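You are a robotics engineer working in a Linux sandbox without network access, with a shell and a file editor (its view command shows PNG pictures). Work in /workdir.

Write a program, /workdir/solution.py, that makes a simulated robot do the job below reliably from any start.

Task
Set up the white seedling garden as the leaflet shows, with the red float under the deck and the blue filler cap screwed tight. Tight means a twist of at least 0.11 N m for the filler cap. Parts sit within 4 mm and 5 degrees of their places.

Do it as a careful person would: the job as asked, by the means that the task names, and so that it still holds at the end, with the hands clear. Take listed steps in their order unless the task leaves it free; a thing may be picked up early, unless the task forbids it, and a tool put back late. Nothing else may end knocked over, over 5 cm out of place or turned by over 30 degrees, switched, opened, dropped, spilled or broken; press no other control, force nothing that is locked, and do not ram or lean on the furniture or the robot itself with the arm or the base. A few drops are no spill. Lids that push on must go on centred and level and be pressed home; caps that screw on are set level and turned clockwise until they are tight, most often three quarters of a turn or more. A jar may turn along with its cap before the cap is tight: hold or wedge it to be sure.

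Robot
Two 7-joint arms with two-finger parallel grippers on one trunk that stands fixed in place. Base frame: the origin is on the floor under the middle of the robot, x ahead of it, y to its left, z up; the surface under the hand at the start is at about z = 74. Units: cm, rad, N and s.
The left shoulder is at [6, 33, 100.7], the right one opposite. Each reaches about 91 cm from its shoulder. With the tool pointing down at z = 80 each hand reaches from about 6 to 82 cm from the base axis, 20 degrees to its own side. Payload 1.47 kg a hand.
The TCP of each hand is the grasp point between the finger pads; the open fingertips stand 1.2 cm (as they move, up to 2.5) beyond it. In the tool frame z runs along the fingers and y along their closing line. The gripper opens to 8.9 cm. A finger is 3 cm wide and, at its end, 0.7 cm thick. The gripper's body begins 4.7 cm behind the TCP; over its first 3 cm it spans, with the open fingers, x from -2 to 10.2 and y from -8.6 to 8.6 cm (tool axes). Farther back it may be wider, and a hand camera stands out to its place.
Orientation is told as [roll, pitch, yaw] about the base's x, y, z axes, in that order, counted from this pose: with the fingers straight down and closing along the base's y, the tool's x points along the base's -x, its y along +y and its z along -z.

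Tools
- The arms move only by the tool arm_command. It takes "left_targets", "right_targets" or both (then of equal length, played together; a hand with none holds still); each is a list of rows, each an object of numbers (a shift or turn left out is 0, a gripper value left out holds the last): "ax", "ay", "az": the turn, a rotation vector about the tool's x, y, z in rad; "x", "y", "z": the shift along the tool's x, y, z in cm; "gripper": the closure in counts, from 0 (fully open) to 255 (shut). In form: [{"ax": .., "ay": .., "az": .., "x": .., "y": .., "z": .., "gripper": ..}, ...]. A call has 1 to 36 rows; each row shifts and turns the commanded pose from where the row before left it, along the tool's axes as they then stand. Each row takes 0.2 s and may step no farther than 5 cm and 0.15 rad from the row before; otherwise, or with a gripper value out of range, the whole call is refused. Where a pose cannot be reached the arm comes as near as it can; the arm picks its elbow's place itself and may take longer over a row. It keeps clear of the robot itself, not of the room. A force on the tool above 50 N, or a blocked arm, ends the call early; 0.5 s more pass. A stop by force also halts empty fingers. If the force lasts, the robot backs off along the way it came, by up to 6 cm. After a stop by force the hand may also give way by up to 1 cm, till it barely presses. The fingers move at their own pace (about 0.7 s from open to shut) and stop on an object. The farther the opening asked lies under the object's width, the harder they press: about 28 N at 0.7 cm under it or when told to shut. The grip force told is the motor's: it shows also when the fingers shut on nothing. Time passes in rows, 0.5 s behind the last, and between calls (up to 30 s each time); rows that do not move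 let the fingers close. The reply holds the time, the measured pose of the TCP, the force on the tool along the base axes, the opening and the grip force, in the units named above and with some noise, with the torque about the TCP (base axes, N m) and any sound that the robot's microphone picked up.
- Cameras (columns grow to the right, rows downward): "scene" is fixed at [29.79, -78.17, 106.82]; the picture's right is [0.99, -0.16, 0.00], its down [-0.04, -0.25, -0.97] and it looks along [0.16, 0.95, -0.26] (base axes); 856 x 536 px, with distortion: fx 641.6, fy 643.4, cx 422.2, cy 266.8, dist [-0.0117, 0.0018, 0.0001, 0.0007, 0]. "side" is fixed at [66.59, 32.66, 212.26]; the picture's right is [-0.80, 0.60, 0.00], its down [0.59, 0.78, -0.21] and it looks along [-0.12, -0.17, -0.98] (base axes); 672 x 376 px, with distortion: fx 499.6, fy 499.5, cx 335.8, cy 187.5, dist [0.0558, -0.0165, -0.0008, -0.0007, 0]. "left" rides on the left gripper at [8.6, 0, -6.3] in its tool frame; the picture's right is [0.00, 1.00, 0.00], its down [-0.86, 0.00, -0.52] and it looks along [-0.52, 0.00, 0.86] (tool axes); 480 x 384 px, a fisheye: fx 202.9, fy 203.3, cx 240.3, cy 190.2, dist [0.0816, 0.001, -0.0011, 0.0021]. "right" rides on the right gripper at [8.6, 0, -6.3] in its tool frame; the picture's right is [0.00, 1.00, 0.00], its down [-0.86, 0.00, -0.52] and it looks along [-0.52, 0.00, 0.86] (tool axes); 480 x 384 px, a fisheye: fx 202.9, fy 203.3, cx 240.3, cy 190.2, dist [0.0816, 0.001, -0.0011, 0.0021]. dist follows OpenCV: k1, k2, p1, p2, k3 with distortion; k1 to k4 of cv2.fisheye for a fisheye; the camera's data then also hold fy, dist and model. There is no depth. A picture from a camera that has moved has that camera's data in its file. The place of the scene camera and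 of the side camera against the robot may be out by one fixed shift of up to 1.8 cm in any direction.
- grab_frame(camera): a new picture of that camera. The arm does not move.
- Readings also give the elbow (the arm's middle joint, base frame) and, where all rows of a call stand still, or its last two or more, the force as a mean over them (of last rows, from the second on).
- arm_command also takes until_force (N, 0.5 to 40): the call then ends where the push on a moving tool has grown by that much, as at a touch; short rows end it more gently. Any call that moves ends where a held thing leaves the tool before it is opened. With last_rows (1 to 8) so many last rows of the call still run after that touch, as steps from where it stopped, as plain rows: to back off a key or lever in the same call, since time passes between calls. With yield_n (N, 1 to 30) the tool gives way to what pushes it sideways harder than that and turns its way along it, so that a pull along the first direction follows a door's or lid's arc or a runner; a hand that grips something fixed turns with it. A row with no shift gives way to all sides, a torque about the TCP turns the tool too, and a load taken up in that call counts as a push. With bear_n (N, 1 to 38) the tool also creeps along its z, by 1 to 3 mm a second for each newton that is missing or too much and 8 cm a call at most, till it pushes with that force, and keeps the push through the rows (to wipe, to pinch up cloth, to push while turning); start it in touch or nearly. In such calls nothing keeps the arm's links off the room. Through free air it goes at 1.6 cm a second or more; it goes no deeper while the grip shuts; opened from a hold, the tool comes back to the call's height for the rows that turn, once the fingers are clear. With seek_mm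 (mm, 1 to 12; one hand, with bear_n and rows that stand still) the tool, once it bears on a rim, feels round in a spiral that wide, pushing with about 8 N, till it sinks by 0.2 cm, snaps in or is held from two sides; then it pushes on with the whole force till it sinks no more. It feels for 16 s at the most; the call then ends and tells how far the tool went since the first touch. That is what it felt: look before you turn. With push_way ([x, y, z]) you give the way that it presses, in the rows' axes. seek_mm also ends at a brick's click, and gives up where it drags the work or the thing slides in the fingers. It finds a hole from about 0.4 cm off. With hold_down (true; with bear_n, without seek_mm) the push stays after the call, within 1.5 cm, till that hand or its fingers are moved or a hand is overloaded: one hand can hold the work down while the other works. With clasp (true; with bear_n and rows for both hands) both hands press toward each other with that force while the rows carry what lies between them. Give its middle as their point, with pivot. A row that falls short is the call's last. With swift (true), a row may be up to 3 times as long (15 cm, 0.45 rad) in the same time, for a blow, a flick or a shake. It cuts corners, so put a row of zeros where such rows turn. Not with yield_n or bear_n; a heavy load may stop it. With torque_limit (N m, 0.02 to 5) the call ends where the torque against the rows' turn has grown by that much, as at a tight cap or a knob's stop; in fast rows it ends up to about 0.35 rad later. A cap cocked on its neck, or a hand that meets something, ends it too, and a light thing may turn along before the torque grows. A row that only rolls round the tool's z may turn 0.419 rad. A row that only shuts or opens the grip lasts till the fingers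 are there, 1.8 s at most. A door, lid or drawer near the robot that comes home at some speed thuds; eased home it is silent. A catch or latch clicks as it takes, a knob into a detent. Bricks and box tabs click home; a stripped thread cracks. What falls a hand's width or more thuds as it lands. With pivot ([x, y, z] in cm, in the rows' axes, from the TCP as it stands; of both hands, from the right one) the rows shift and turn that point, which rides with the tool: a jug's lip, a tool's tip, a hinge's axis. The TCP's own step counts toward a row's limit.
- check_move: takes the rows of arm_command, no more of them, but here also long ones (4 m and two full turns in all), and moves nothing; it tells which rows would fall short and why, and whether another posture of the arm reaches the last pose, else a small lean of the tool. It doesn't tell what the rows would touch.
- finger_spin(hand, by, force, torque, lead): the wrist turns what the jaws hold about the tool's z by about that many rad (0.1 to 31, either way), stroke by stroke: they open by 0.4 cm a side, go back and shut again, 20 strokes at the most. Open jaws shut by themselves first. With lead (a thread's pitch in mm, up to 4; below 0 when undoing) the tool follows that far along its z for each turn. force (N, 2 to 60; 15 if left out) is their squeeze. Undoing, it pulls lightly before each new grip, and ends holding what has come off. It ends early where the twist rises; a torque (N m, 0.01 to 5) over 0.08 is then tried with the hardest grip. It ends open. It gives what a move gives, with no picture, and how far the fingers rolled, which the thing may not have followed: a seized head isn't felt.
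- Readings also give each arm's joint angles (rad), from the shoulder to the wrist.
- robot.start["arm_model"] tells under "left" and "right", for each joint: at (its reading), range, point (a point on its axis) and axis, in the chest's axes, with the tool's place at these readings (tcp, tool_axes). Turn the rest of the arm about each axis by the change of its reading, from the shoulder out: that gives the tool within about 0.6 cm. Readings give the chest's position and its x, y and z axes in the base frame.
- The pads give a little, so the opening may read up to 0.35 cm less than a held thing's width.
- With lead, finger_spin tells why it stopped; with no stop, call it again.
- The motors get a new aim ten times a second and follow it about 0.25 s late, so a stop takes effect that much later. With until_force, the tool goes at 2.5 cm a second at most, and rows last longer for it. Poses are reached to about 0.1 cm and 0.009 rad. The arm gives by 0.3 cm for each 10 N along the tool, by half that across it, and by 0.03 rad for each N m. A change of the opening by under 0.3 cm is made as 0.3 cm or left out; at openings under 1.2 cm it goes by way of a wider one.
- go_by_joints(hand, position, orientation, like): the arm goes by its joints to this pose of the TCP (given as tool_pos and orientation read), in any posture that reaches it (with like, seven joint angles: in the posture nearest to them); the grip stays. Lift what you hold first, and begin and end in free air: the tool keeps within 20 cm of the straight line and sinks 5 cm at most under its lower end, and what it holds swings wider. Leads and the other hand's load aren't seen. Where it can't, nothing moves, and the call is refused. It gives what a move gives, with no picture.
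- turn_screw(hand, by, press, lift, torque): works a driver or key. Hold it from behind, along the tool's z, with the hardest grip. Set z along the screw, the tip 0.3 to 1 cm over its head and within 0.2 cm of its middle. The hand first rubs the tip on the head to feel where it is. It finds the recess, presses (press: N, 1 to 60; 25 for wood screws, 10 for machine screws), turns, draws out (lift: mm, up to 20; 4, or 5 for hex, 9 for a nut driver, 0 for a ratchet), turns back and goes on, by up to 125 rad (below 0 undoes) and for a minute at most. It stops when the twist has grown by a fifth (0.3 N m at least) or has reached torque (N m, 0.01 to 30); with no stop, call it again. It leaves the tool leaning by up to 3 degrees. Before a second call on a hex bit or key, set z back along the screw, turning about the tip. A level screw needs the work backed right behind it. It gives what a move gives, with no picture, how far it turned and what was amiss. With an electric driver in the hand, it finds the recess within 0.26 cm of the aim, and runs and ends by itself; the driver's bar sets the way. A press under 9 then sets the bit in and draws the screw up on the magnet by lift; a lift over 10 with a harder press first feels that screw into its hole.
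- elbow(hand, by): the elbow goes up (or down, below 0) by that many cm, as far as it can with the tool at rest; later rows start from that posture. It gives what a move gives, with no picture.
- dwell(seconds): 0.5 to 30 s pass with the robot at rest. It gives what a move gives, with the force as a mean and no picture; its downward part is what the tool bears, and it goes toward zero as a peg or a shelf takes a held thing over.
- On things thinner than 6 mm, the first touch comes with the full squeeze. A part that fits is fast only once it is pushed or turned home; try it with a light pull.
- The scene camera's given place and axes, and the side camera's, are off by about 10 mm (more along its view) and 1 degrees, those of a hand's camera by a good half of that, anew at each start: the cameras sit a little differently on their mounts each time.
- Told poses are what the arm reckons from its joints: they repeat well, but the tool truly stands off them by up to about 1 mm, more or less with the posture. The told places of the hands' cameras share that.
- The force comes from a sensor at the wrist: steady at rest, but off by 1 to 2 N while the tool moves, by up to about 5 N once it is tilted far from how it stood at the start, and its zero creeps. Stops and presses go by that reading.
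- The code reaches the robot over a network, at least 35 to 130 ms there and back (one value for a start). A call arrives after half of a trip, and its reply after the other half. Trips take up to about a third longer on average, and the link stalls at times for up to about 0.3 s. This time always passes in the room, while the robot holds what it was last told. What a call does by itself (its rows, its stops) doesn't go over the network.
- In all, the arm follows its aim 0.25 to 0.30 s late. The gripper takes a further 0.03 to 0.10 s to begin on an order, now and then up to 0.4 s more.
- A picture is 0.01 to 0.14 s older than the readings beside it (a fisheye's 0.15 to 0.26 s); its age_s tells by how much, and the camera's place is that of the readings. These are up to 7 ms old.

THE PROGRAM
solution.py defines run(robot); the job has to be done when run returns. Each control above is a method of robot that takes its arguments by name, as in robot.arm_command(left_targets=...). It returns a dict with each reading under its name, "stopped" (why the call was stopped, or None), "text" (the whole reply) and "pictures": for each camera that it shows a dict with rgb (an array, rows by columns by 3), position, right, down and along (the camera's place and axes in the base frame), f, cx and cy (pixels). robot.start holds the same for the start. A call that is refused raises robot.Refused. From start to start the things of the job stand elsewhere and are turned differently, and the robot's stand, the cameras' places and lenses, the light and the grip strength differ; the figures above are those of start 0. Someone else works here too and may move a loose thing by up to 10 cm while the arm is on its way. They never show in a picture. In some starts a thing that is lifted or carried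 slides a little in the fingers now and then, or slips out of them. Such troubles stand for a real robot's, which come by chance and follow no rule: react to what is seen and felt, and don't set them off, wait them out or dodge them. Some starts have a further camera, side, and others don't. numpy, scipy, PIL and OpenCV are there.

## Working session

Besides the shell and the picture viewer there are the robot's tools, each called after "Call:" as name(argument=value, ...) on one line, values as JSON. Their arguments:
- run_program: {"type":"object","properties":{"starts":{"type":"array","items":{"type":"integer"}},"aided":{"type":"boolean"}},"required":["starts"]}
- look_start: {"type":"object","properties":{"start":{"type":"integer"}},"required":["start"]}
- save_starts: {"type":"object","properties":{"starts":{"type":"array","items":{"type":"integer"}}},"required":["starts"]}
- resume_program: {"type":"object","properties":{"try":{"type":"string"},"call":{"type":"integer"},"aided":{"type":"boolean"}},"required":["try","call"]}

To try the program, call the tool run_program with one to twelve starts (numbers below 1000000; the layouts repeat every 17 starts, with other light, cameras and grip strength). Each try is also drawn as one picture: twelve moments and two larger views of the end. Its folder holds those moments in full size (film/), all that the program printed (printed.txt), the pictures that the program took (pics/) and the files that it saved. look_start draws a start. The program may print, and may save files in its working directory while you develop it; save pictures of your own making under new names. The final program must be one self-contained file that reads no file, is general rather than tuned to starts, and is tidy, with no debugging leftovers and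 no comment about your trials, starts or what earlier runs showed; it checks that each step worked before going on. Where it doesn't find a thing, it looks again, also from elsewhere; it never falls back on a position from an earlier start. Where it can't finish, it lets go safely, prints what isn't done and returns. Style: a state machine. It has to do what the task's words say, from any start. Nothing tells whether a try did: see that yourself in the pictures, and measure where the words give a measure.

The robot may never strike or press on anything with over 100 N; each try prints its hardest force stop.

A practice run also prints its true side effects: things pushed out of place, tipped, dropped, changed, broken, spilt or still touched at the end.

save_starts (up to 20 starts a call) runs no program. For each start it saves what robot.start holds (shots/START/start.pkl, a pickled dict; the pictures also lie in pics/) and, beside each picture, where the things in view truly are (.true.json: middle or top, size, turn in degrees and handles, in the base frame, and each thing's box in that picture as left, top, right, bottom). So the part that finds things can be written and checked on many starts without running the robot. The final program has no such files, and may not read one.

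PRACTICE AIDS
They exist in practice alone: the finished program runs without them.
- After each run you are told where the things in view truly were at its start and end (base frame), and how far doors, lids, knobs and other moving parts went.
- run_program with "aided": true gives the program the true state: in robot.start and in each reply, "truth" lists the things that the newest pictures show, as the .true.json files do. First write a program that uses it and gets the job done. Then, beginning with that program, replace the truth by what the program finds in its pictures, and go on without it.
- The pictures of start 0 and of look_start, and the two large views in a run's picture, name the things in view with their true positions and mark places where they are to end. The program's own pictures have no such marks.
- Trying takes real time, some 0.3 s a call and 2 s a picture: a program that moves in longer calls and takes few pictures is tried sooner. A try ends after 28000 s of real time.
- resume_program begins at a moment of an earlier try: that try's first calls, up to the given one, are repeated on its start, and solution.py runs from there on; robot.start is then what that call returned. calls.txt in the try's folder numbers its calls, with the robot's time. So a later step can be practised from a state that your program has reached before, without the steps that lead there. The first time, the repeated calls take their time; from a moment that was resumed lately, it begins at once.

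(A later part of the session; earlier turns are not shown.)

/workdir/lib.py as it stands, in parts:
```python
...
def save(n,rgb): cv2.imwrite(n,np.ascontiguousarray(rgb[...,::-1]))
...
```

Call:
run_program(starts=[292,293,294,295,296,297,298,299,300,301,302,303])

```text
start 292: the program ran to its end; ended at 1120 s after 758 calls; force stops 0; side effects: none; picture: runs/056_start292/film.png
truly, at the start (base frame, cm): garden tank middle [67.4, -6.4, 77.5], turned -98.0 degrees; level float middle [43.9, -24.7, 78.1], turned 142.0 degrees; garden deck middle [42.6, -2.8, 75.1], turned -91.0 degrees; net cup middle [46.6, 18.3, 76.5], turned -80.0 degrees; seedling plug middle [47.7, 30.0, 76.6], turned -159.0 degrees; clear dome middle [44.0, 41.7, 76.3], turned 122.0 degrees; kale marker middle [56.0, -34.5, 77.5], turned -92.0 degrees; net cup middle [40.0, 29.0, 76.5], turned 166.0 degrees; seedling plug middle [62.2, 30.2, 76.6], turned -37.0 degrees; clear dome middle [55.5, 45.7, 76.3], turned -114.0 degrees; basil marker middle [61.0, -34.6, 77.5], turned -92.0 degrees; net cup middle [64.7, 20.0, 76.5], turned -91.0 degrees; seedling plug middle [75.8, 25.6, 76.6], turned 69.0 degrees; clear dome middle [82.6, 34.4, 76.3], turned 125.0 degrees; chard marker middle [51.0, -34.4, 77.5], turned -92.0 degrees; lamp post middle [67.6, -32.1, 83.5], turned -92.0 degrees
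truly, at the end (base frame, cm): garden tank middle [67.8, -6.3, 77.5], turned -100.0 degrees; level float middle [71.1, 5.6, 78.7], turned 86.0 degrees; garden deck middle [67.8, -6.3, 81.1], turned -100.0 degrees; net cup middle [68.9, -6.4, 79.2], turned -160.0 degrees; seedling plug middle [67.7, -13.1, 79.7], turned -63.0 degrees; clear dome middle [68.8, -6.4, 83.1], turned -69.0 degrees; kale marker middle [65.3, 1.1, 83.0], turned -100.0 degrees; net cup middle [67.7, -13.2, 79.2], turned 5.0 degrees; seedling plug middle [69.0, -6.5, 79.7], turned -65.0 degrees; clear dome middle [67.6, -13.1, 83.1], turned 87.0 degrees; basil marker middle [64.1, -5.5, 83.0], turned -100.0 degrees; net cup middle [70.2, 0.2, 79.2], turned -105.0 degrees; seedling plug middle [70.2, 0.2, 79.7], turned 76.0 degrees; clear dome middle [70.2, 0.2, 83.1], turned 71.0 degrees; chard marker middle [62.9, -12.2, 83.0], turned -100.0 degrees; lamp post middle [64.9, -22.3, 85.5], turned -85.0 degrees
Setback: the post seems to have slid in the fingers
The garden is set up.

start 293: the program ran to its end; ended at 1064 s after 738 calls; force stops 0; side effects: none; picture: runs/056_start293/film.png
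truly, at the start (base frame, cm): garden tank middle [62.9, 3.6, 77.5], turned -84.0 degrees; level float middle [34.9, -14.3, 78.1], turned 172.0 degrees; garden deck middle [38.8, 7.3, 75.1], turned -91.0 degrees; net cup middle [43.2, 28.5, 76.5], turned -95.0 degrees; seedling plug middle [48.7, 37.7, 76.6], turned 138.0 degrees; clear dome middle [34.6, 33.6, 76.3], turned 69.0 degrees; kale marker middle [52.9, -21.5, 77.5], turned -94.0 degrees; net cup middle [57.5, 31.0, 76.5], turned -62.0 degrees; seedling plug middle [70.3, 31.3, 76.6], turned -143.0 degrees; clear dome middle [76.3, 42.7, 76.3], turned 78.0 degrees; basil marker middle [57.9, -21.8, 77.5], turned -94.0 degrees; net cup middle [49.9, 48.8, 76.5], turned -36.0 degrees; seedling plug middle [61.9, 39.8, 76.6], turned 109.0 degrees; clear dome middle [36.4, 53.1, 76.3], turned -147.0 degrees; chard marker middle [47.9, -21.2, 77.5], turned -94.0 degrees; lamp post middle [64.7, -19.5, 83.5], turned -94.0 degrees
truly, at the end (base frame, cm): garden tank middle [62.5, 3.8, 77.5], turned -83.0 degrees; level float middle [62.3, 16.0, 78.7], turned -137.0 degrees; garden deck middle [62.5, 3.8, 81.1], turned -83.0 degrees; net cup middle [63.8, 4.0, 79.2], turned -131.0 degrees; seedling plug middle [64.6, -2.8, 79.7], turned 108.0 degrees; clear dome middle [63.8, 4.0, 83.1], turned 49.0 degrees; kale marker middle [57.9, 10.1, 83.0], turned -83.0 degrees; net cup middle [62.8, 10.8, 79.2], turned -78.0 degrees; seedling plug middle [62.8, 10.8, 79.7], turned -155.0 degrees; clear dome middle [62.7, 10.8, 83.1], turned 52.0 degrees; basil marker middle [58.8, 3.3, 83.0], turned -83.0 degrees; net cup middle [64.6, -2.7, 79.2], turned -51.0 degrees; seedling plug middle [63.8, 4.0, 79.7],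 turned 71.0 degrees; clear dome middle [64.5, -2.7, 83.1], turned -141.0 degrees; chard marker middle [59.6, -3.4, 83.0], turned -83.0 degrees; lamp post middle [64.5, -12.5, 85.5], turned -83.0 degrees
The garden is set up.

start 294: the program ran to its end; ended at 1146 s after 788 calls; force stops 0; side effects: none; picture: runs/056_start294/film.png
truly, at the start (base frame, cm): garden tank middle [66.8, -1.6, 77.5], turned -86.0 degrees; level float middle [45.9, -18.6, 78.1], turned 153.0 degrees; garden deck middle [43.9, 0.1, 75.1], turned -89.0 degrees; net cup middle [42.3, 26.0, 76.5], turned -83.0 degrees; seedling plug middle [58.1, 44.4, 76.6], turned 26.0 degrees; clear dome middle [56.0, 31.0, 76.3], turned -2.0 degrees; kale marker middle [57.3, -28.2, 77.5], turned -82.0 degrees; net cup middle [52.2, 21.6, 76.5], turned -67.0 degrees; seedling plug middle [41.7, 37.8, 76.6], turned -113.0 degrees; clear dome middle [66.4, 38.7, 76.3], turned 50.0 degrees; basil marker middle [62.3, -27.5, 77.5], turned -82.0 degrees; net cup middle [70.2, 22.8, 76.5], turned 50.0 degrees; seedling plug middle [44.3, 51.2, 76.6], turned 32.0 degrees; clear dome middle [84.5, 36.1, 76.3], turned -87.0 degrees; chard marker middle [52.4, -28.9, 77.5], turned -82.0 degrees; lamp post middle [68.4, -23.9, 83.5], turned -82.0 degrees
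truly, at the end (base frame, cm): garden tank middle [66.8, -1.8, 77.5], turned -86.0 degrees; level float middle [67.2, 10.4, 78.7], turned -172.0 degrees; garden deck middle [66.9, -1.8, 81.1], turned -86.0 degrees; net cup middle [68.6, -8.7, 79.2], turned -6.0 degrees; seedling plug middle [67.5, 5.0, 79.7], turned -12.0 degrees; clear dome middle [68.0, -1.9, 83.1], turned -28.0 degrees; kale marker middle [62.6, 4.7, 83.0], turned -86.0 degrees; net cup middle [68.0, -1.8, 79.2], turned -64.0 degrees; seedling plug middle [68.1, -1.8, 79.7], turned 159.0 degrees; clear dome middle [68.5, -8.7, 83.1], turned 83.0 degrees; basil marker middle [63.1, -2.1, 83.0], turned -86.0 degrees; net cup middle [67.5, 4.9, 79.2], turned 39.0 degrees; seedling plug middle [68.5, -8.7, 79.7], turned -122.0 degrees; clear dome middle [67.5, 4.9, 83.1], turned -133.0 degrees; chard marker middle [63.6, -8.9, 83.0], turned -86.0 degrees; lamp post middle [67.9, -18.1, 85.5], turned -71.0 degrees
Setback: the plug isn't where it was
No hand has a way to take the dome from where it seems to be.
Setback: the green marker seems to have slid in the fingers
The garden is set up.

start 295: the program ran to its end; ended at 1193 s after 782 calls; force stops 0; side effects: none; picture: runs/056_start295/film.png
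truly, at the start (base frame, cm): garden tank middle [73.2, 4.8, 77.5], turned -90.0 degrees; level float middle [45.2, -14.5, 78.1], turned -16.0 degrees; garden deck middle [50.7, 5.2, 75.1], turned -83.0 degrees; net cup middle [49.5, 33.4, 76.5], turned -163.0 degrees; seedling plug middle [52.9, 56.2, 76.6], turned -163.0 degrees; clear dome middle [65.2, 38.3, 76.3], turned -80.0 degrees; kale marker middle [59.3, -20.3, 77.5], turned -92.0 degrees; net cup middle [84.1, 43.4, 76.5], turned -158.0 degrees; seedling plug middle [73.4, 36.9, 76.6], turned -158.0 degrees; clear dome middle [53.3, 24.9, 76.3], turned 7.0 degrees; basil marker middle [64.3, -20.5, 77.5], turned -92.0 degrees; net cup middle [74.3, 27.5, 76.5], turned 96.0 degrees; seedling plug middle [64.8, 31.2, 76.6], turned -88.0 degrees; clear dome middle [54.6, 46.1, 76.3], turned 119.0 degrees; chard marker middle [54.3, -20.2, 77.5], turned -92.0 degrees; lamp post middle [71.0, -18.0, 83.5], turned -92.0 degrees
truly, at the end (base frame, cm): garden tank middle [72.4, 4.9, 77.5], turned -94.0 degrees; level float middle [74.4, 17.0, 78.7], turned -65.0 degrees; garden deck middle [72.4, 4.9, 81.1], turned -94.0 degrees; net cup middle [73.5, 4.7, 79.2], turned -156.0 degrees; seedling plug middle [73.3, -1.9, 79.7], turned 81.0 degrees; clear dome middle [73.5, 4.7, 83.1], turned -156.0 degrees; kale marker middle [69.1, 11.9, 83.0], turned -94.0 degrees; net cup middle [73.2, -1.9, 79.2], turned 162.0 degrees; seedling plug middle [73.5, 4.7, 79.7], turned -138.0 degrees; clear dome middle [74.2, 11.6, 83.1], turned -12.0 degrees; basil marker middle [68.7, 5.2, 83.0], turned -94.0 degrees; net cup middle [74.2, 11.6, 79.2], turned 105.0 degrees; seedling plug middle [74.2, 11.5, 79.7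], turned -91.0 degrees; clear dome middle [73.2, -1.9, 83.1], turned -168.0 degrees; chard marker middle [68.2, -1.7, 83.0], turned -94.0 degrees; lamp post middle [71.3, -11.3, 85.5], turned -94.0 degrees
Setback: the plug isn't where it was
Setback: the post seems to have slid in the fingers
The garden is set up.

start 296: the program ran to its end; ended at 1153 s after 782 calls; force stops 0; side effects: none; picture: runs/056_start296/film.png
truly, at the start (base frame, cm): garden tank middle [51.8, -9.8, 77.5], turned -86.0 degrees; level float middle [32.2, -36.8, 78.1], turned -26.0 degrees; garden deck middle [28.8, -13.9, 75.1], turned -89.0 degrees; net cup middle [23.2, 21.9, 76.5], turned -30.0 degrees; seedling plug middle [24.2, 7.1, 76.6], turned 22.0 degrees; clear dome middle [32.6, 12.7, 76.3], turned 173.0 degrees; kale marker middle [44.6, -37.8, 77.5], turned -84.0 degrees; net cup middle [47.0, 16.5, 76.5], turned -113.0 degrees; seedling plug middle [76.5, 18.6, 76.6], turned 75.0 degrees; clear dome middle [36.1, 24.0, 76.3], turned 157.0 degrees; basil marker middle [49.6, -37.3, 77.5], turned -84.0 degrees; net cup middle [52.5, 27.4, 76.5], turned 123.0 degrees; seedling plug middle [67.9, 28.3, 76.6], turned 134.0 degrees; clear dome middle [57.6, 35.9, 76.3], turned 8.0 degrees; chard marker middle [39.7, -38.3, 77.5], turned -84.0 degrees; lamp post middle [55.9, -33.9, 83.5], turned -84.0 degrees
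truly, at the end (base frame, cm): garden tank middle [51.8, -9.8, 77.5], turned -86.0 degrees; level float middle [52.2, 2.6, 78.7], turned 49.0 degrees; garden deck middle [51.8, -9.8, 81.1], turned -87.0 degrees; net cup middle [53.4, -16.5, 79.2], turned 33.0 degrees; seedling plug middle [52.5, -2.9, 79.7], turned 27.0 degrees; clear dome middle [52.4, -3.0, 83.1], turned 161.0 degrees; kale marker middle [47.6, -3.2, 83.0], turned -86.0 degrees; net cup middle [52.5, -2.9, 79.2], turned -139.0 degrees; seedling plug middle [52.8, -9.8, 79.7], turned 50.0 degrees; clear dome middle [52.8, -9.7, 83.1], turned 116.0 degrees; basil marker middle [48.0, -10.0, 83.0], turned -86.0 degrees; net cup middle [52.9, -9.7, 79.2], turned 80.0 degrees; seedling plug middle [53.4, -16.6, 79.7], turned 78.0 degrees; clear dome middle [53.3, -16.5, 83.1], turned -29.0 degrees; chard marker middle [48.4, -16.8, 83.0], turned -87.0 degrees; lamp post middle [52.8, -26.0, 85.5], turned -71.0 degrees
Setback: the net cup isn't where it was
Setback: the lamp bar didn't come along
The garden is set up.

start 297: the program ran to its end; ended at 1200 s after 798 calls; force stops 0; side effects: none; picture: runs/056_start297/film.png
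truly, at the start (base frame, cm): garden tank middle [64.6, -6.9, 77.5], turned -91.0 degrees; level float middle [46.4, -31.0, 78.1], turned 65.0 degrees; garden deck middle [42.3, -5.5, 75.1], turned -90.0 degrees; net cup middle [46.4, 18.4, 76.5], turned 6.0 degrees; seedling plug middle [45.0, 25.1, 76.6], turned 8.0 degrees; clear dome middle [42.7, 36.8, 76.3], turned -149.0 degrees; kale marker middle [57.0, -34.5, 77.5], turned -89.0 degrees; net cup middle [62.3, 21.4, 76.5], turned -140.0 degrees; seedling plug middle [39.1, 26.4, 76.6], turned -36.0 degrees; clear dome middle [78.4, 28.5, 76.3], turned 18.0 degrees; basil marker middle [62.0, -34.4, 77.5], turned -89.0 degrees; net cup middle [51.6, 42.5, 76.5], turned -88.0 degrees; seedling plug middle [58.0, 34.0, 76.6], turned 71.0 degrees; clear dome middle [84.3, 37.8, 76.3], turned -96.0 degrees; chard marker middle [52.0, -34.6, 77.5], turned -89.0 degrees; lamp post middle [68.5, -31.6, 83.5], turned -89.0 degrees
truly, at the end (base frame, cm): garden tank middle [64.4, -6.7, 77.5], turned -91.0 degrees; level float middle [65.8, 5.5, 78.7], turned 49.0 degrees; garden deck middle [64.5, -6.7, 81.1], turned -91.0 degrees; net cup middle [65.6, -6.7, 79.2], turned -76.0 degrees; seedling plug middle [65.6, 0.0, 79.7], turned 11.0 degrees; clear dome middle [65.5, -13.6, 83.1], turned -122.0 degrees; kale marker middle [60.8, 0.2, 83.0], turned -90.0 degrees; net cup middle [65.6, 0.1, 79.2], turned -136.0 degrees; seedling plug middle [65.7, -6.8, 79.7], turned 25.0 degrees; clear dome middle [65.5, 0.1, 83.1], turned -12.0 degrees; basil marker middle [60.7, -6.6, 83.0], turned -90.0 degrees; net cup middle [65.6, -13.5, 79.2], turned 123.0 degrees; seedling plug middle [65.6, -13.4, 79.7],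 turned 162.0 degrees; clear dome middle [65.5, -6.8, 83.1], turned -143.0 degrees; chard marker middle [60.7, -13.4, 83.0], turned -91.0 degrees; lamp post middle [64.3, -23.0, 85.5], turned -75.0 degrees
Setback: the net cup isn't where it was
Setback: the dome seems to have slid in the fingers
The garden is set up.

start 298: the program ran to its end; ended at 1138 s after 811 calls; force stops 0; side effects: none; picture: runs/056_start298/film.png
truly, at the start (base frame, cm): garden tank middle [56.8, -7.5, 77.5], turned -93.0 degrees; level float middle [30.8, -29.3, 78.1], turned 46.0 degrees; garden deck middle [34.5, -10.0, 75.1], turned -90.0 degrees; net cup middle [28.7, 16.0, 76.5], turned -47.0 degrees; seedling plug middle [32.5, 23.6, 76.6], turned -145.0 degrees; clear dome middle [47.9, 22.6, 76.3], turned -111.0 degrees; kale marker middle [49.0, -37.7, 77.5], turned -90.0 degrees; net cup middle [45.5, 14.0, 76.5], turned -90.0 degrees; seedling plug middle [37.1, 14.1, 76.6], turned -168.0 degrees; clear dome middle [47.8, 39.3, 76.3], turned -32.0 degrees; basil marker middle [54.0, -37.8, 77.5], turned -90.0 degrees; net cup middle [73.6, 33.3, 76.5], turned -16.0 degrees; seedling plug middle [55.4, 36.3, 76.6], turned -73.0 degrees; clear dome middle [58.0, 17.2, 76.3], turned 90.0 degrees; chard marker middle [44.0, -37.7, 77.5], turned -90.0 degrees; lamp post middle [60.6, -35.1, 83.5], turned -90.0 degrees
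truly, at the end (base frame, cm): garden tank middle [56.4, -7.6, 77.5], turned -95.0 degrees; level float middle [58.6, 4.4, 78.7], turned 113.0 degrees; garden deck middle [56.5, -7.6, 81.1], turned -94.0 degrees; net cup middle [57.7, -7.7, 79.2], turned 10.0 degrees; seedling plug middle [57.7, -7.7, 79.7], turned -177.0 degrees; clear dome middle [57.8, -7.6, 83.1], turned -146.0 degrees; kale marker middle [53.2, -0.6, 83.0], turned -95.0 degrees; net cup middle [58.2, -0.9, 79.2], turned -95.0 degrees; seedling plug middle [58.1, -0.9, 79.7], turned -38.0 degrees; clear dome middle [57.2, -14.5, 83.1], turned 161.0 degrees; basil marker middle [52.7, -7.3, 83.0], turned -94.0 degrees; net cup middle [57.2, -14.5, 79.2], turned -139.0 degrees; seedling plug middle [57.3, -14.5, 79.7], turned 166.0 degrees; clear dome middle [58.2, -0.9, 83.1], turned 85.0 degrees; chard marker middle [52.1, -14.1, 83.0], turned -94.0 degrees; lamp post middle [55.1, -23.9, 85.5], turned -79.0 degrees
Setback: the plug didn't come along
The garden is set up.

start 299: the program ran to its end; ended at 1044 s after 756 calls; force stops 0; side effects: none; picture: runs/056_start299/film.png
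truly, at the start (base frame, cm): garden tank middle [63.3, -11.3, 77.5], turned -84.0 degrees; level float middle [39.1, -40.2, 78.1], turned 135.0 degrees; garden deck middle [38.7, -7.1, 75.1], turned -89.0 degrees; net cup middle [35.3, 16.5, 76.5], turned 53.0 degrees; seedling plug middle [44.0, 14.4, 76.6], turned -88.0 degrees; clear dome middle [39.0, 36.0, 76.3], turned 127.0 degrees; kale marker middle [52.8, -38.5, 77.5], turned -80.0 degrees; net cup middle [49.1, 26.0, 76.5], turned -172.0 degrees; seedling plug middle [50.0, 33.7, 76.6], turned -68.0 degrees; clear dome middle [75.5, 34.4, 76.3], turned -46.0 degrees; basil marker middle [57.8, -37.6, 77.5], turned -80.0 degrees; net cup middle [58.0, 16.6, 76.5], turned 5.0 degrees; seedling plug middle [67.6, 20.9, 76.6], turned -15.0 degrees; clear dome middle [62.5, 28.2, 76.3], turned 39.0 degrees; chard marker middle [47.9, -39.4, 77.5], turned -80.0 degrees; lamp post middle [63.8, -33.8, 83.5], turned -80.0 degrees
truly, at the end (base frame, cm): garden tank middle [63.1, -11.3, 77.5], turned -85.0 degrees; level float middle [63.3, 1.1, 78.7], turned 124.0 degrees; garden deck middle [63.2, -11.2, 81.1], turned -85.0 degrees; net cup middle [64.4, -11.0, 79.2], turned -67.0 degrees; seedling plug middle [64.5, -11.1, 79.7], turned 171.0 degrees; clear dome middle [64.9, -17.8, 83.1], turned 0.0 degrees; kale marker middle [58.9, -4.7, 83.0], turned -85.0 degrees; net cup middle [64.9, -17.8, 79.2], turned 60.0 degrees; seedling plug middle [64.9, -17.8, 79.7], turned 118.0 degrees; clear dome middle [64.5, -11.0, 83.1], turned -101.0 degrees; basil marker middle [59.4, -11.5, 83.0], turned -85.0 degrees; net cup middle [63.8, -4.4, 79.2], turned -1.0 degrees; seedling plug middle [63.8, -4.4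, 79.7], turned -38.0 degrees; clear dome middle [63.7, -4.4, 83.1], turned -1.0 degrees; chard marker middle [59.9, -18.3, 83.0], turned -85.0 degrees; lamp post middle [64.6, -27.5, 85.5], turned -70.0 degrees
Setback: the net cup seems to have slid in the fingers
Setback: the plug seems to have slid in the fingers
The garden is set up.

start 300: the program ran to its end; ended at 1111 s after 743 calls; force stops 0; side effects: none; picture: runs/056_start300/film.png
truly, at the start (base frame, cm): garden tank middle [68.5, 5.6, 77.5], turned -85.0 degrees; level float middle [47.8, -23.5, 78.1], turned -86.0 degrees; garden deck middle [44.0, 0.1, 75.1], turned 88.0 degrees; net cup middle [70.9, 29.7, 76.5], turned -70.0 degrees; seedling plug middle [65.7, 44.9, 76.6], turned 165.0 degrees; clear dome middle [51.2, 44.1, 76.3], turned 73.0 degrees; kale marker middle [58.6, -22.1, 77.5], turned -85.0 degrees; net cup middle [42.6, 28.0, 76.5], turned -80.0 degrees; seedling plug middle [44.4, 20.9, 76.6], turned -165.0 degrees; clear dome middle [41.3, 40.3, 76.3], turned 61.0 degrees; basil marker middle [63.6, -21.7, 77.5], turned -85.0 degrees; net cup middle [72.4, 52.9, 76.5], turned 92.0 degrees; seedling plug middle [52.6, 32.2, 76.6], turned 17.0 degrees; clear dome middle [57.6, 52.4, 76.3], turned 107.0 degrees; chard marker middle [53.6, -22.6, 77.5], turned -85.0 degrees; lamp post middle [69.9, -18.5, 83.5], turned -85.0 degrees
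truly, at the end (base frame, cm): garden tank middle [68.6, 5.7, 77.5], turned -85.0 degrees; level float middle [68.7, 17.9, 78.7], turned -65.0 degrees; garden deck middle [68.6, 5.7, 81.1], turned -85.0 degrees; net cup middle [69.2, 12.6, 79.2], turned -83.0 degrees; seedling plug middle [70.3, -1.0, 79.7], turned -130.0 degrees; clear dome middle [69.2, 12.6, 83.1], turned 49.0 degrees; kale marker middle [64.3, 12.1, 83.0], turned -85.0 degrees; net cup middle [69.8, 5.7, 79.2], turned -90.0 degrees; seedling plug middle [69.2, 12.7, 79.7], turned -159.0 degrees; clear dome middle [69.8, 5.7, 83.1], turned 95.0 degrees; basil marker middle [64.9, 5.3, 83.0], turned 95.0 degrees; net cup middle [70.4, -1.0, 79.2], turned 22.0 degrees; seedling plug middle [69.7, 5.8, 79.7], turned -10.0 degrees; clear dome middle [70.4, -0.9, 83.1], turned 97.0 degrees; chard marker middle [65.4, -1.5, 83.0], turned -85.0 degrees; lamp post middle [69.9, -10.6, 85.5], turned -85.0 degrees
Setback: the plug seems to have slid in the fingers
The garden is set up.

start 301: the program ran to its end; ended at 1105 s after 725 calls; force stops 0; side effects: none; picture: runs/056_start301/film.png
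truly, at the start (base frame, cm): garden tank middle [70.8, -5.7, 77.5], turned -91.0 degrees; level float middle [45.0, -33.5, 78.1], turned -44.0 degrees; garden deck middle [47.2, -5.0, 75.1], turned -89.0 degrees; net cup middle [51.3, 21.4, 76.5], turned -20.0 degrees; seedling plug middle [53.7, 39.5, 76.6], turned 63.0 degrees; clear dome middle [56.0, 31.7, 76.3], turned 50.0 degrees; kale marker middle [57.5, -32.8, 77.5], turned -80.0 degrees; net cup middle [88.8, 27.6, 76.5], turned -84.0 degrees; seedling plug middle [82.2, 21.1, 76.6], turned -158.0 degrees; clear dome middle [62.9, 42.1, 76.3], turned -177.0 degrees; basil marker middle [62.4, -31.9, 77.5], turned -80.0 degrees; net cup middle [69.2, 18.6, 76.5], turned 145.0 degrees; seedling plug middle [66.6, 28.4, 76.6], turned 19.0 degrees; clear dome middle [71.0, 40.9, 76.3], turned -152.0 degrees; chard marker middle [52.6, -33.7, 77.5], turned -80.0 degrees; lamp post middle [68.4, -28.1, 83.5], turned -80.0 degrees
truly, at the end (base frame, cm): garden tank middle [70.6, -5.8, 77.5], turned -90.0 degrees; level float middle [72.0, 6.4, 78.7], turned -74.0 degrees; garden deck middle [70.6, -5.9, 81.1], turned -90.0 degrees; net cup middle [72.0, -5.9, 79.2], turned 15.0 degrees; seedling plug middle [71.9, -12.7, 79.7], turned -77.0 degrees; clear dome middle [71.9, 1.0, 83.1], turned 4.0 degrees; kale marker middle [66.9, 0.9, 83.0], turned -90.0 degrees; net cup middle [71.9, -12.8, 79.2], turned -124.0 degrees; seedling plug middle [71.9, 1.0, 79.7], turned -165.0 degrees; clear dome middle [71.9, -12.7, 83.1], turned 33.0 degrees; basil marker middle [66.8, -5.9, 83.0], turned -90.0 degrees; net cup middle [71.9, 1.0, 79.2], turned 94.0 degrees; seedling plug middle [71.9, -5.9, 79.7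], turned -15.0 degrees; clear dome middle [72.0, -5.8, 83.1], turned 142.0 degrees; chard marker middle [66.9, -12.7, 83.0], turned -90.0 degrees; lamp post middle [70.5, -22.1, 85.5], turned -75.0 degrees
The garden is set up.

start 302: the program ran to its end; ended at 1094 s after 731 calls; force stops 0; side effects: none; picture: runs/056_start302/film.png
truly, at the start (base frame, cm): garden tank middle [72.6, 2.5, 77.5], turned -85.0 degrees; level float middle [53.5, -24.4, 78.1], turned -87.0 degrees; garden deck middle [48.3, 3.7, 75.1], turned -88.0 degrees; net cup middle [47.2, 26.6, 76.5], turned -141.0 degrees; seedling plug middle [66.0, 41.0, 76.6], turned 90.0 degrees; clear dome middle [73.6, 41.1, 76.3], turned 150.0 degrees; kale marker middle [63.7, -23.1, 77.5], turned -93.0 degrees; net cup middle [46.6, 40.2, 76.5], turned 103.0 degrees; seedling plug middle [72.4, 33.2, 76.6], turned 74.0 degrees; clear dome middle [61.9, 32.3, 76.3], turned 98.0 degrees; basil marker middle [68.7, -23.4, 77.5], turned -93.0 degrees; net cup middle [71.1, 55.3, 76.5], turned 172.0 degrees; seedling plug middle [44.4, 49.4, 76.6], turned -149.0 degrees; clear dome middle [81.6, 42.7, 76.3], turned 95.0 degrees; chard marker middle [58.7, -22.8, 77.5], turned -93.0 degrees; lamp post middle [75.4, -21.1, 83.5], turned -93.0 degrees
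truly, at the end (base frame, cm): garden tank middle [72.3, 2.3, 77.5], turned -84.0 degrees; level float middle [72.4, 14.6, 78.7], turned -142.0 degrees; garden deck middle [72.3, 2.3, 81.1], turned -85.0 degrees; net cup middle [72.8, 9.2, 79.2], turned -138.0 degrees; seedling plug middle [73.3, 2.3, 79.7], turned 69.0 degrees; clear dome middle [73.4, 2.3, 83.1], turned 95.0 degrees; kale marker middle [67.8, 8.7, 83.0], turned -84.0 degrees; net cup middle [73.5, 2.3, 79.2], turned -24.0 degrees; seedling plug middle [72.8, 9.2, 79.7], turned 60.0 degrees; clear dome middle [72.8, 9.2, 83.1], turned 72.0 degrees; basil marker middle [68.6, 1.9, 83.0], turned 95.0 degrees; net cup middle [74.2, -4.3, 79.2], turned 101.0 degrees; seedling plug middle [74.3, -4.4, 79.7], turned -142.0 degrees; clear dome middle [74.2, -4.3, 83.1], turned 84.0 degrees; chard marker middle [69.2, -4.8, 83.0], turned -84.0 degrees; lamp post middle [73.9, -13.9, 85.5], turned -85.0 degrees
The garden is set up.

start 303: the program ran to its end; ended at 1139 s after 754 calls; force stops 0; side effects: none; picture: runs/056_start303/film.png
truly, at the start (base frame, cm): garden tank middle [67.0, -8.3, 77.5], turned -96.0 degrees; level float middle [49.6, -39.1, 78.1], turned -54.0 degrees; garden deck middle [43.4, -3.2, 75.1], turned -87.0 degrees; net cup middle [42.4, 19.5, 76.5], turned 170.0 degrees; seedling plug middle [88.9, 15.9, 76.6], turned -39.0 degrees; clear dome middle [50.6, 37.8, 76.3], turned -143.0 degrees; kale marker middle [59.8, -36.3, 77.5], turned -95.0 degrees; net cup middle [55.6, 27.1, 76.5], turned 86.0 degrees; seedling plug middle [47.0, 28.2, 76.6], turned 122.0 degrees; clear dome middle [60.5, 37.7, 76.3], turned 93.0 degrees; basil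 marker middle [64.7, -36.7, 77.5], turned -95.0 degrees; net cup middle [76.1, 15.9, 76.5], turned -85.0 degrees; seedling plug middle [55.4, 17.2, 76.6], turned -25.0 degrees; clear dome middle [79.9, 29.5, 76.3], turned 152.0 degrees; chard marker middle [54.8, -35.9, 77.5], turned -95.0 degrees; lamp post middle [71.5, -34.5, 83.5], turned -95.0 degrees
truly, at the end (base frame, cm): garden tank middle [67.0, -8.3, 77.5], turned -96.0 degrees; level float middle [69.3, 3.7, 78.7], turned -90.0 degrees; garden deck middle [67.0, -8.2, 81.1], turned -96.0 degrees; net cup middle [68.2, -8.3, 79.2], turned 68.0 degrees; seedling plug middle [68.2, -8.3, 79.7], turned -80.0 degrees; clear dome middle [67.4, -15.2, 83.1], turned 46.0 degrees; kale marker middle [63.9, -1.2, 83.0], turned -96.0 degrees; net cup middle [67.5, -15.2, 79.2], turned -42.0 degrees; seedling plug middle [67.5, -15.2, 79.7], turned -35.0 degrees; clear dome middle [68.2, -8.2, 83.1], turned -48.0 degrees; basil marker middle [63.3, -7.9, 83.0], turned -96.0 degrees; net cup middle [68.9, -1.5, 79.2], turned -95.0 degrees; seedling plug middle [68.9, -1.5, 79.7], turned 8.0 degrees; clear dome middle [68.9, -1.5, 83.1], turned 85.0 degrees; chard marker middle [62.5, -14.7, 83.0], turned -96.0 degrees; lamp post middle [65.3, -24.5, 85.5], turned -81.0 degrees
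Setback: the net cup isn't where it was
The garden is set up.
```

```bash
cd /workdir && md5sum solution.py && ls runs/056_start292 runs/056_start292/film; grep -n -i "post" src/d_parts.py
```

```text
de75cf0d7c9562df8946ad82eccaa844  solution.py
runs/056_start292:
calls.txt
film
film.png
pics
printed.txt
solution.py

runs/056_start292/film:
00_0s.png
01_45s.png
02_104s.png
03_129s.png
04_186s.png
05_269s.png
06_381s.png
07_531s.png
08_730s.png
09_854s.png
10_998s.png
11_1120s.png
115:POST = Kind(
116:    "post", [peg(0.7, 0, 17, colour="steel")], [lathe(None, [(0.68, 0), (0.68, 17)])],
130:# The rack's y runs from its markers to its posts.
131:RACK_MARKERS, RACK_POSTS = (0.0, 5.0, -5.0), ((-2.62, 11.7), (2.62, 11.7))
138:    + [painted("brown", circle(0.72, x, y, 16), 3.8) for x, y in RACK_POSTS])
218:    for x, y in RACK_POSTS:
219:        Thing(POST, pose((x, y, 1.0)), rack)
```

View /workdir/runs/056_start292/film.png

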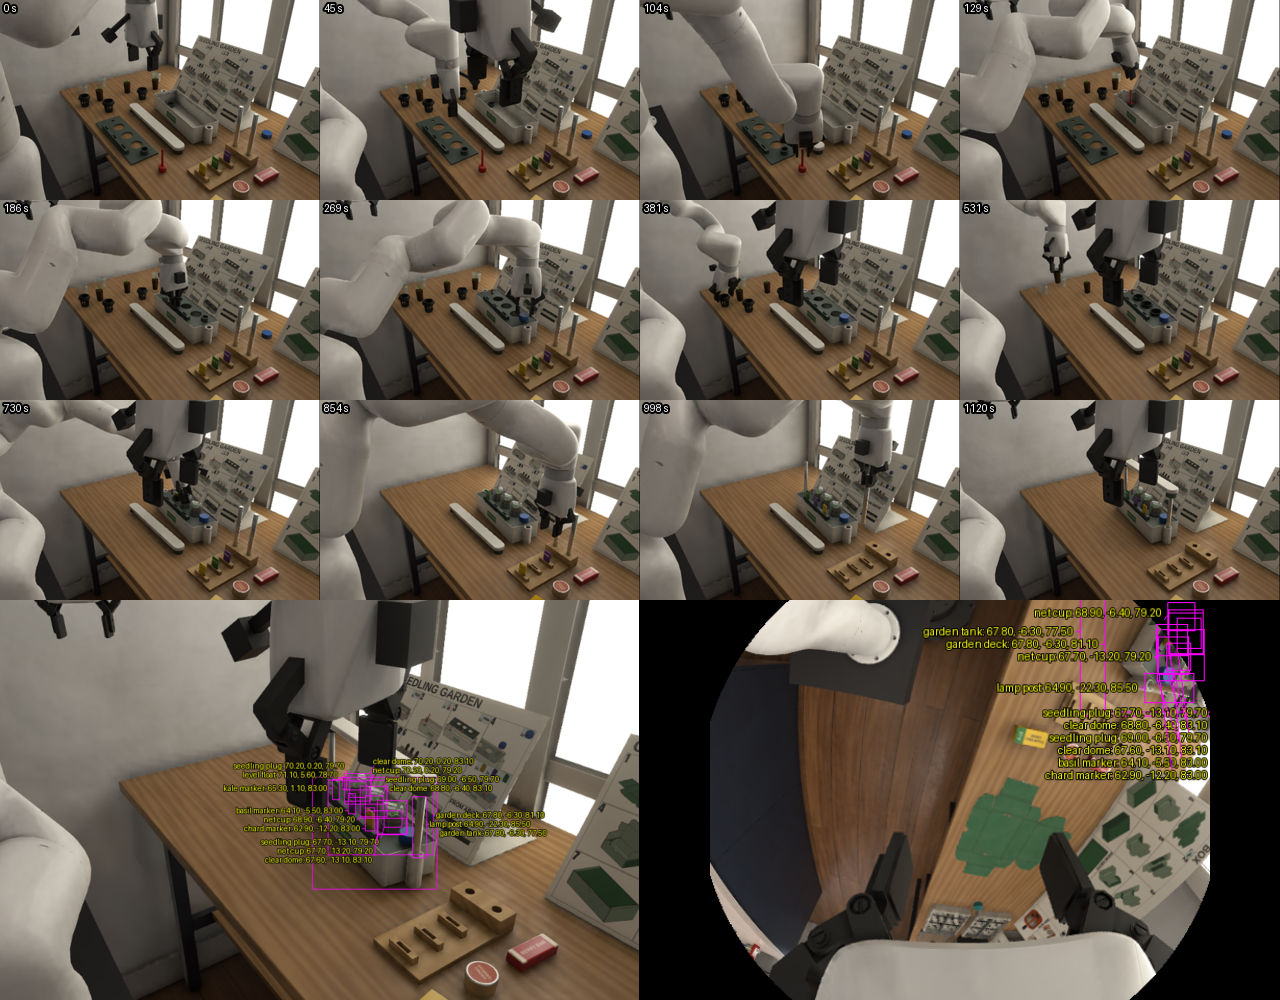

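```bash
cd /workdir; for s in 292 296 303; do ls runs/056_start$s/pics | grep png | tail -6 | tr '\n' ' '; echo; tail -14 runs/056_start$s/calls.txt | cut -c1-160; done; ls runs/056_start292/pics | wc -l; sed -n '/def finish/,/^def run/p' solution.py
```

```text
783_right.png 792_right.png 795_right.png 803_right.png 808_right.png 811_right.png 
745 1101.5 s arm_command
746 1102.4 s arm_command
747 1104.3 s arm_command
748 1105.7 s arm_command
749 1106.8 s dwell
750 1106.9 s grab_frame
751 1112.1 s go_by_joints
752 1113.3 s arm_command
753 1114.4 s dwell
754 1114.5 s grab_frame
755 1116.6 s go_by_joints
756 1117.7 s dwell
757 1117.8 s grab_frame
758 1120.4 s go_by_joints
810_right.png 819_right.png 822_right.png 830_right.png 834_right.png 837_right.png 
769 1133.2 s arm_command
770 1134.1 s arm_command
771 1136.1 s arm_command
772 1137.6 s arm_command
773 1138.7 s dwell
774 1138.8 s grab_frame
775 1143.9 s go_by_joints
776 1145.1 s arm_command
777 1146.2 s dwell
778 1146.3 s grab_frame
779 1148.2 s go_by_joints
780 1149.4 s dwell
781 1149.5 s grab_frame
782 1153.2 s go_by_joints
780_right.png 790_right.png 793_right.png 801_right.png 805_right.png 808_right.png 
741 1115.3 s arm_command
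742 1116.2 s arm_command
743 1118.1 s arm_command
744 1119.5 s arm_command
745 1120.7 s dwell
746 1120.8 s grab_frame
747 1126.0 s go_by_joints
748 1127.3 s arm_command
749 1128.4 s dwell
750 1128.5 s grab_frame
751 1134.1 s go_by_joints
752 1135.2 s dwell
753 1135.3 s grab_frame
754 1138.6 s go_by_joints
314
    def finish(self):
        """Leave the hands empty and clear, and tell what isn't done."""
        troubles = (Setback, self.room.robot.Refused)
        for hand in self.room.hands:
            with suppress(*troubles):
                if hand.riders:
                    hand.shift(raised(hand.frame, TABLE - self.part.floor), step=0.5, until_force=TOUCH)
                    self.let_go()
        for hand in sorted(self.room.hands, key=lambda hand: -hand.frame[0, 3]):
            with suppress(*troubles):
                hand.rest()
        left = [step.name for stage in self.open_steps() for step in stage]
        print("Not done: " + ", ".join(left) if left else "The garden is set up.")


def run(robot):
```

```bash
cd /workdir && sed -n '/def tighten/,/def release/p' solution.py; for s in $(seq 292 303); do echo -n "$s: "; grep -c "torque_limit" runs/056_start$s/calls.txt; done; grep -n "torque_limit\|finger_spin" runs/056_start292/calls.txt | cut -c1-260
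```

```text
    def tighten(self):
        """Turn the cap clockwise, stroke by stroke, bearing down so that the tank stays put."""
        room, hand, cap = self.room, self.hand, self.part
        grip, hold = self.plan.grip, self.plan.hold
        centre = self.destination[:3, 3] + 0.15 * UP
        obstacles = room.obstacles(hand, room.tank.group())
        for self.strokes in range(self.strokes + 1, self.strokes + MOST_STROKES):
            slack, first = hand.twist(centre), hand.frame
            angle = hand.swing_room(centre, -1, hand.beads(), obstacles) + 0.3
            if angle < 0 and hand.swing(centre, angle, 0.09, torque_limit=0.15, **hand.bearing(6)):
                for _ in range(7):
                    hand.swing(centre, -0.06, 0.03, **hand.bearing(6))
                    if hand.twist(centre) - slack > TIGHT:
                        hand.ease()
                        if self.strokes > 1:
                            return self.release
                        hand.swing(centre, yaw_of(first @ inverse(hand.frame)) % (2 * np.pi) + UNHOOK, 0.09)
                        raise Setback("the cap is cocked on its neck")
            hand.ease()
            hand.set_opening(grip.width + RELEASE_ROOM)
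            hand.shift(upright(*centre, yaw_of(cap.frame)) @ hold)
            hand.swing(centre, hand.swing_room(centre, 1, hand.beads(), obstacles), 0.14)
            hand.shift(upright(*centre, yaw_of(cap.frame)) @ hold)
            hand.set_opening(0)
            cap.local = inverse(hold)
            if not hand.grips:
                break
        self.let_go()
        raise Setback("the cap doesn't get tight")

    def let_go(self):
        hand = self.hand
        hand.set_opening(self.plan.grip.width + RELEASE_ROOM)
        self.part.mount(None)
        hand.shift(raised(hand.frame, 7), step=2)

    def release(self):
292: 0
293: 0
294: 0
295: 0
296: 0
297: 0
298: 0
299: 0
300: 0
301: 0
302: 0
303: 0
```

```bash
cd /workdir && cat > /tmp/mont.py <<'E'
import sys, glob, os
from PIL import Image, ImageDraw
run, out, back = sys.argv[1], sys.argv[2], int(sys.argv[3])
dirs = sorted(glob.glob(f'runs/{run}_start*'))
W, H = 480, 384
im = Image.new('RGB', (W*4, H*((len(dirs)+3)//4)))
for i, d in enumerate(dirs):
    ps = sorted(glob.glob(d + '/pics/*.png'), key=lambda p: int(os.path.basename(p).split('_')[0]))
    p = Image.open(ps[-back]).convert('RGB').resize((W, H))
    ImageDraw.Draw(p).text((4, 4), d[-3:] + ' ' + os.path.basename(ps[-back]), fill='yellow')
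    im.paste(p, (W*(i % 4), H*(i//4)))
im.save(out)
E
python3 /tmp/mont.py 056 /tmp/end056_a.png 1; python3 /tmp/mont.py 056 /tmp/end056_b.png 2
```

```text
(no output)
```

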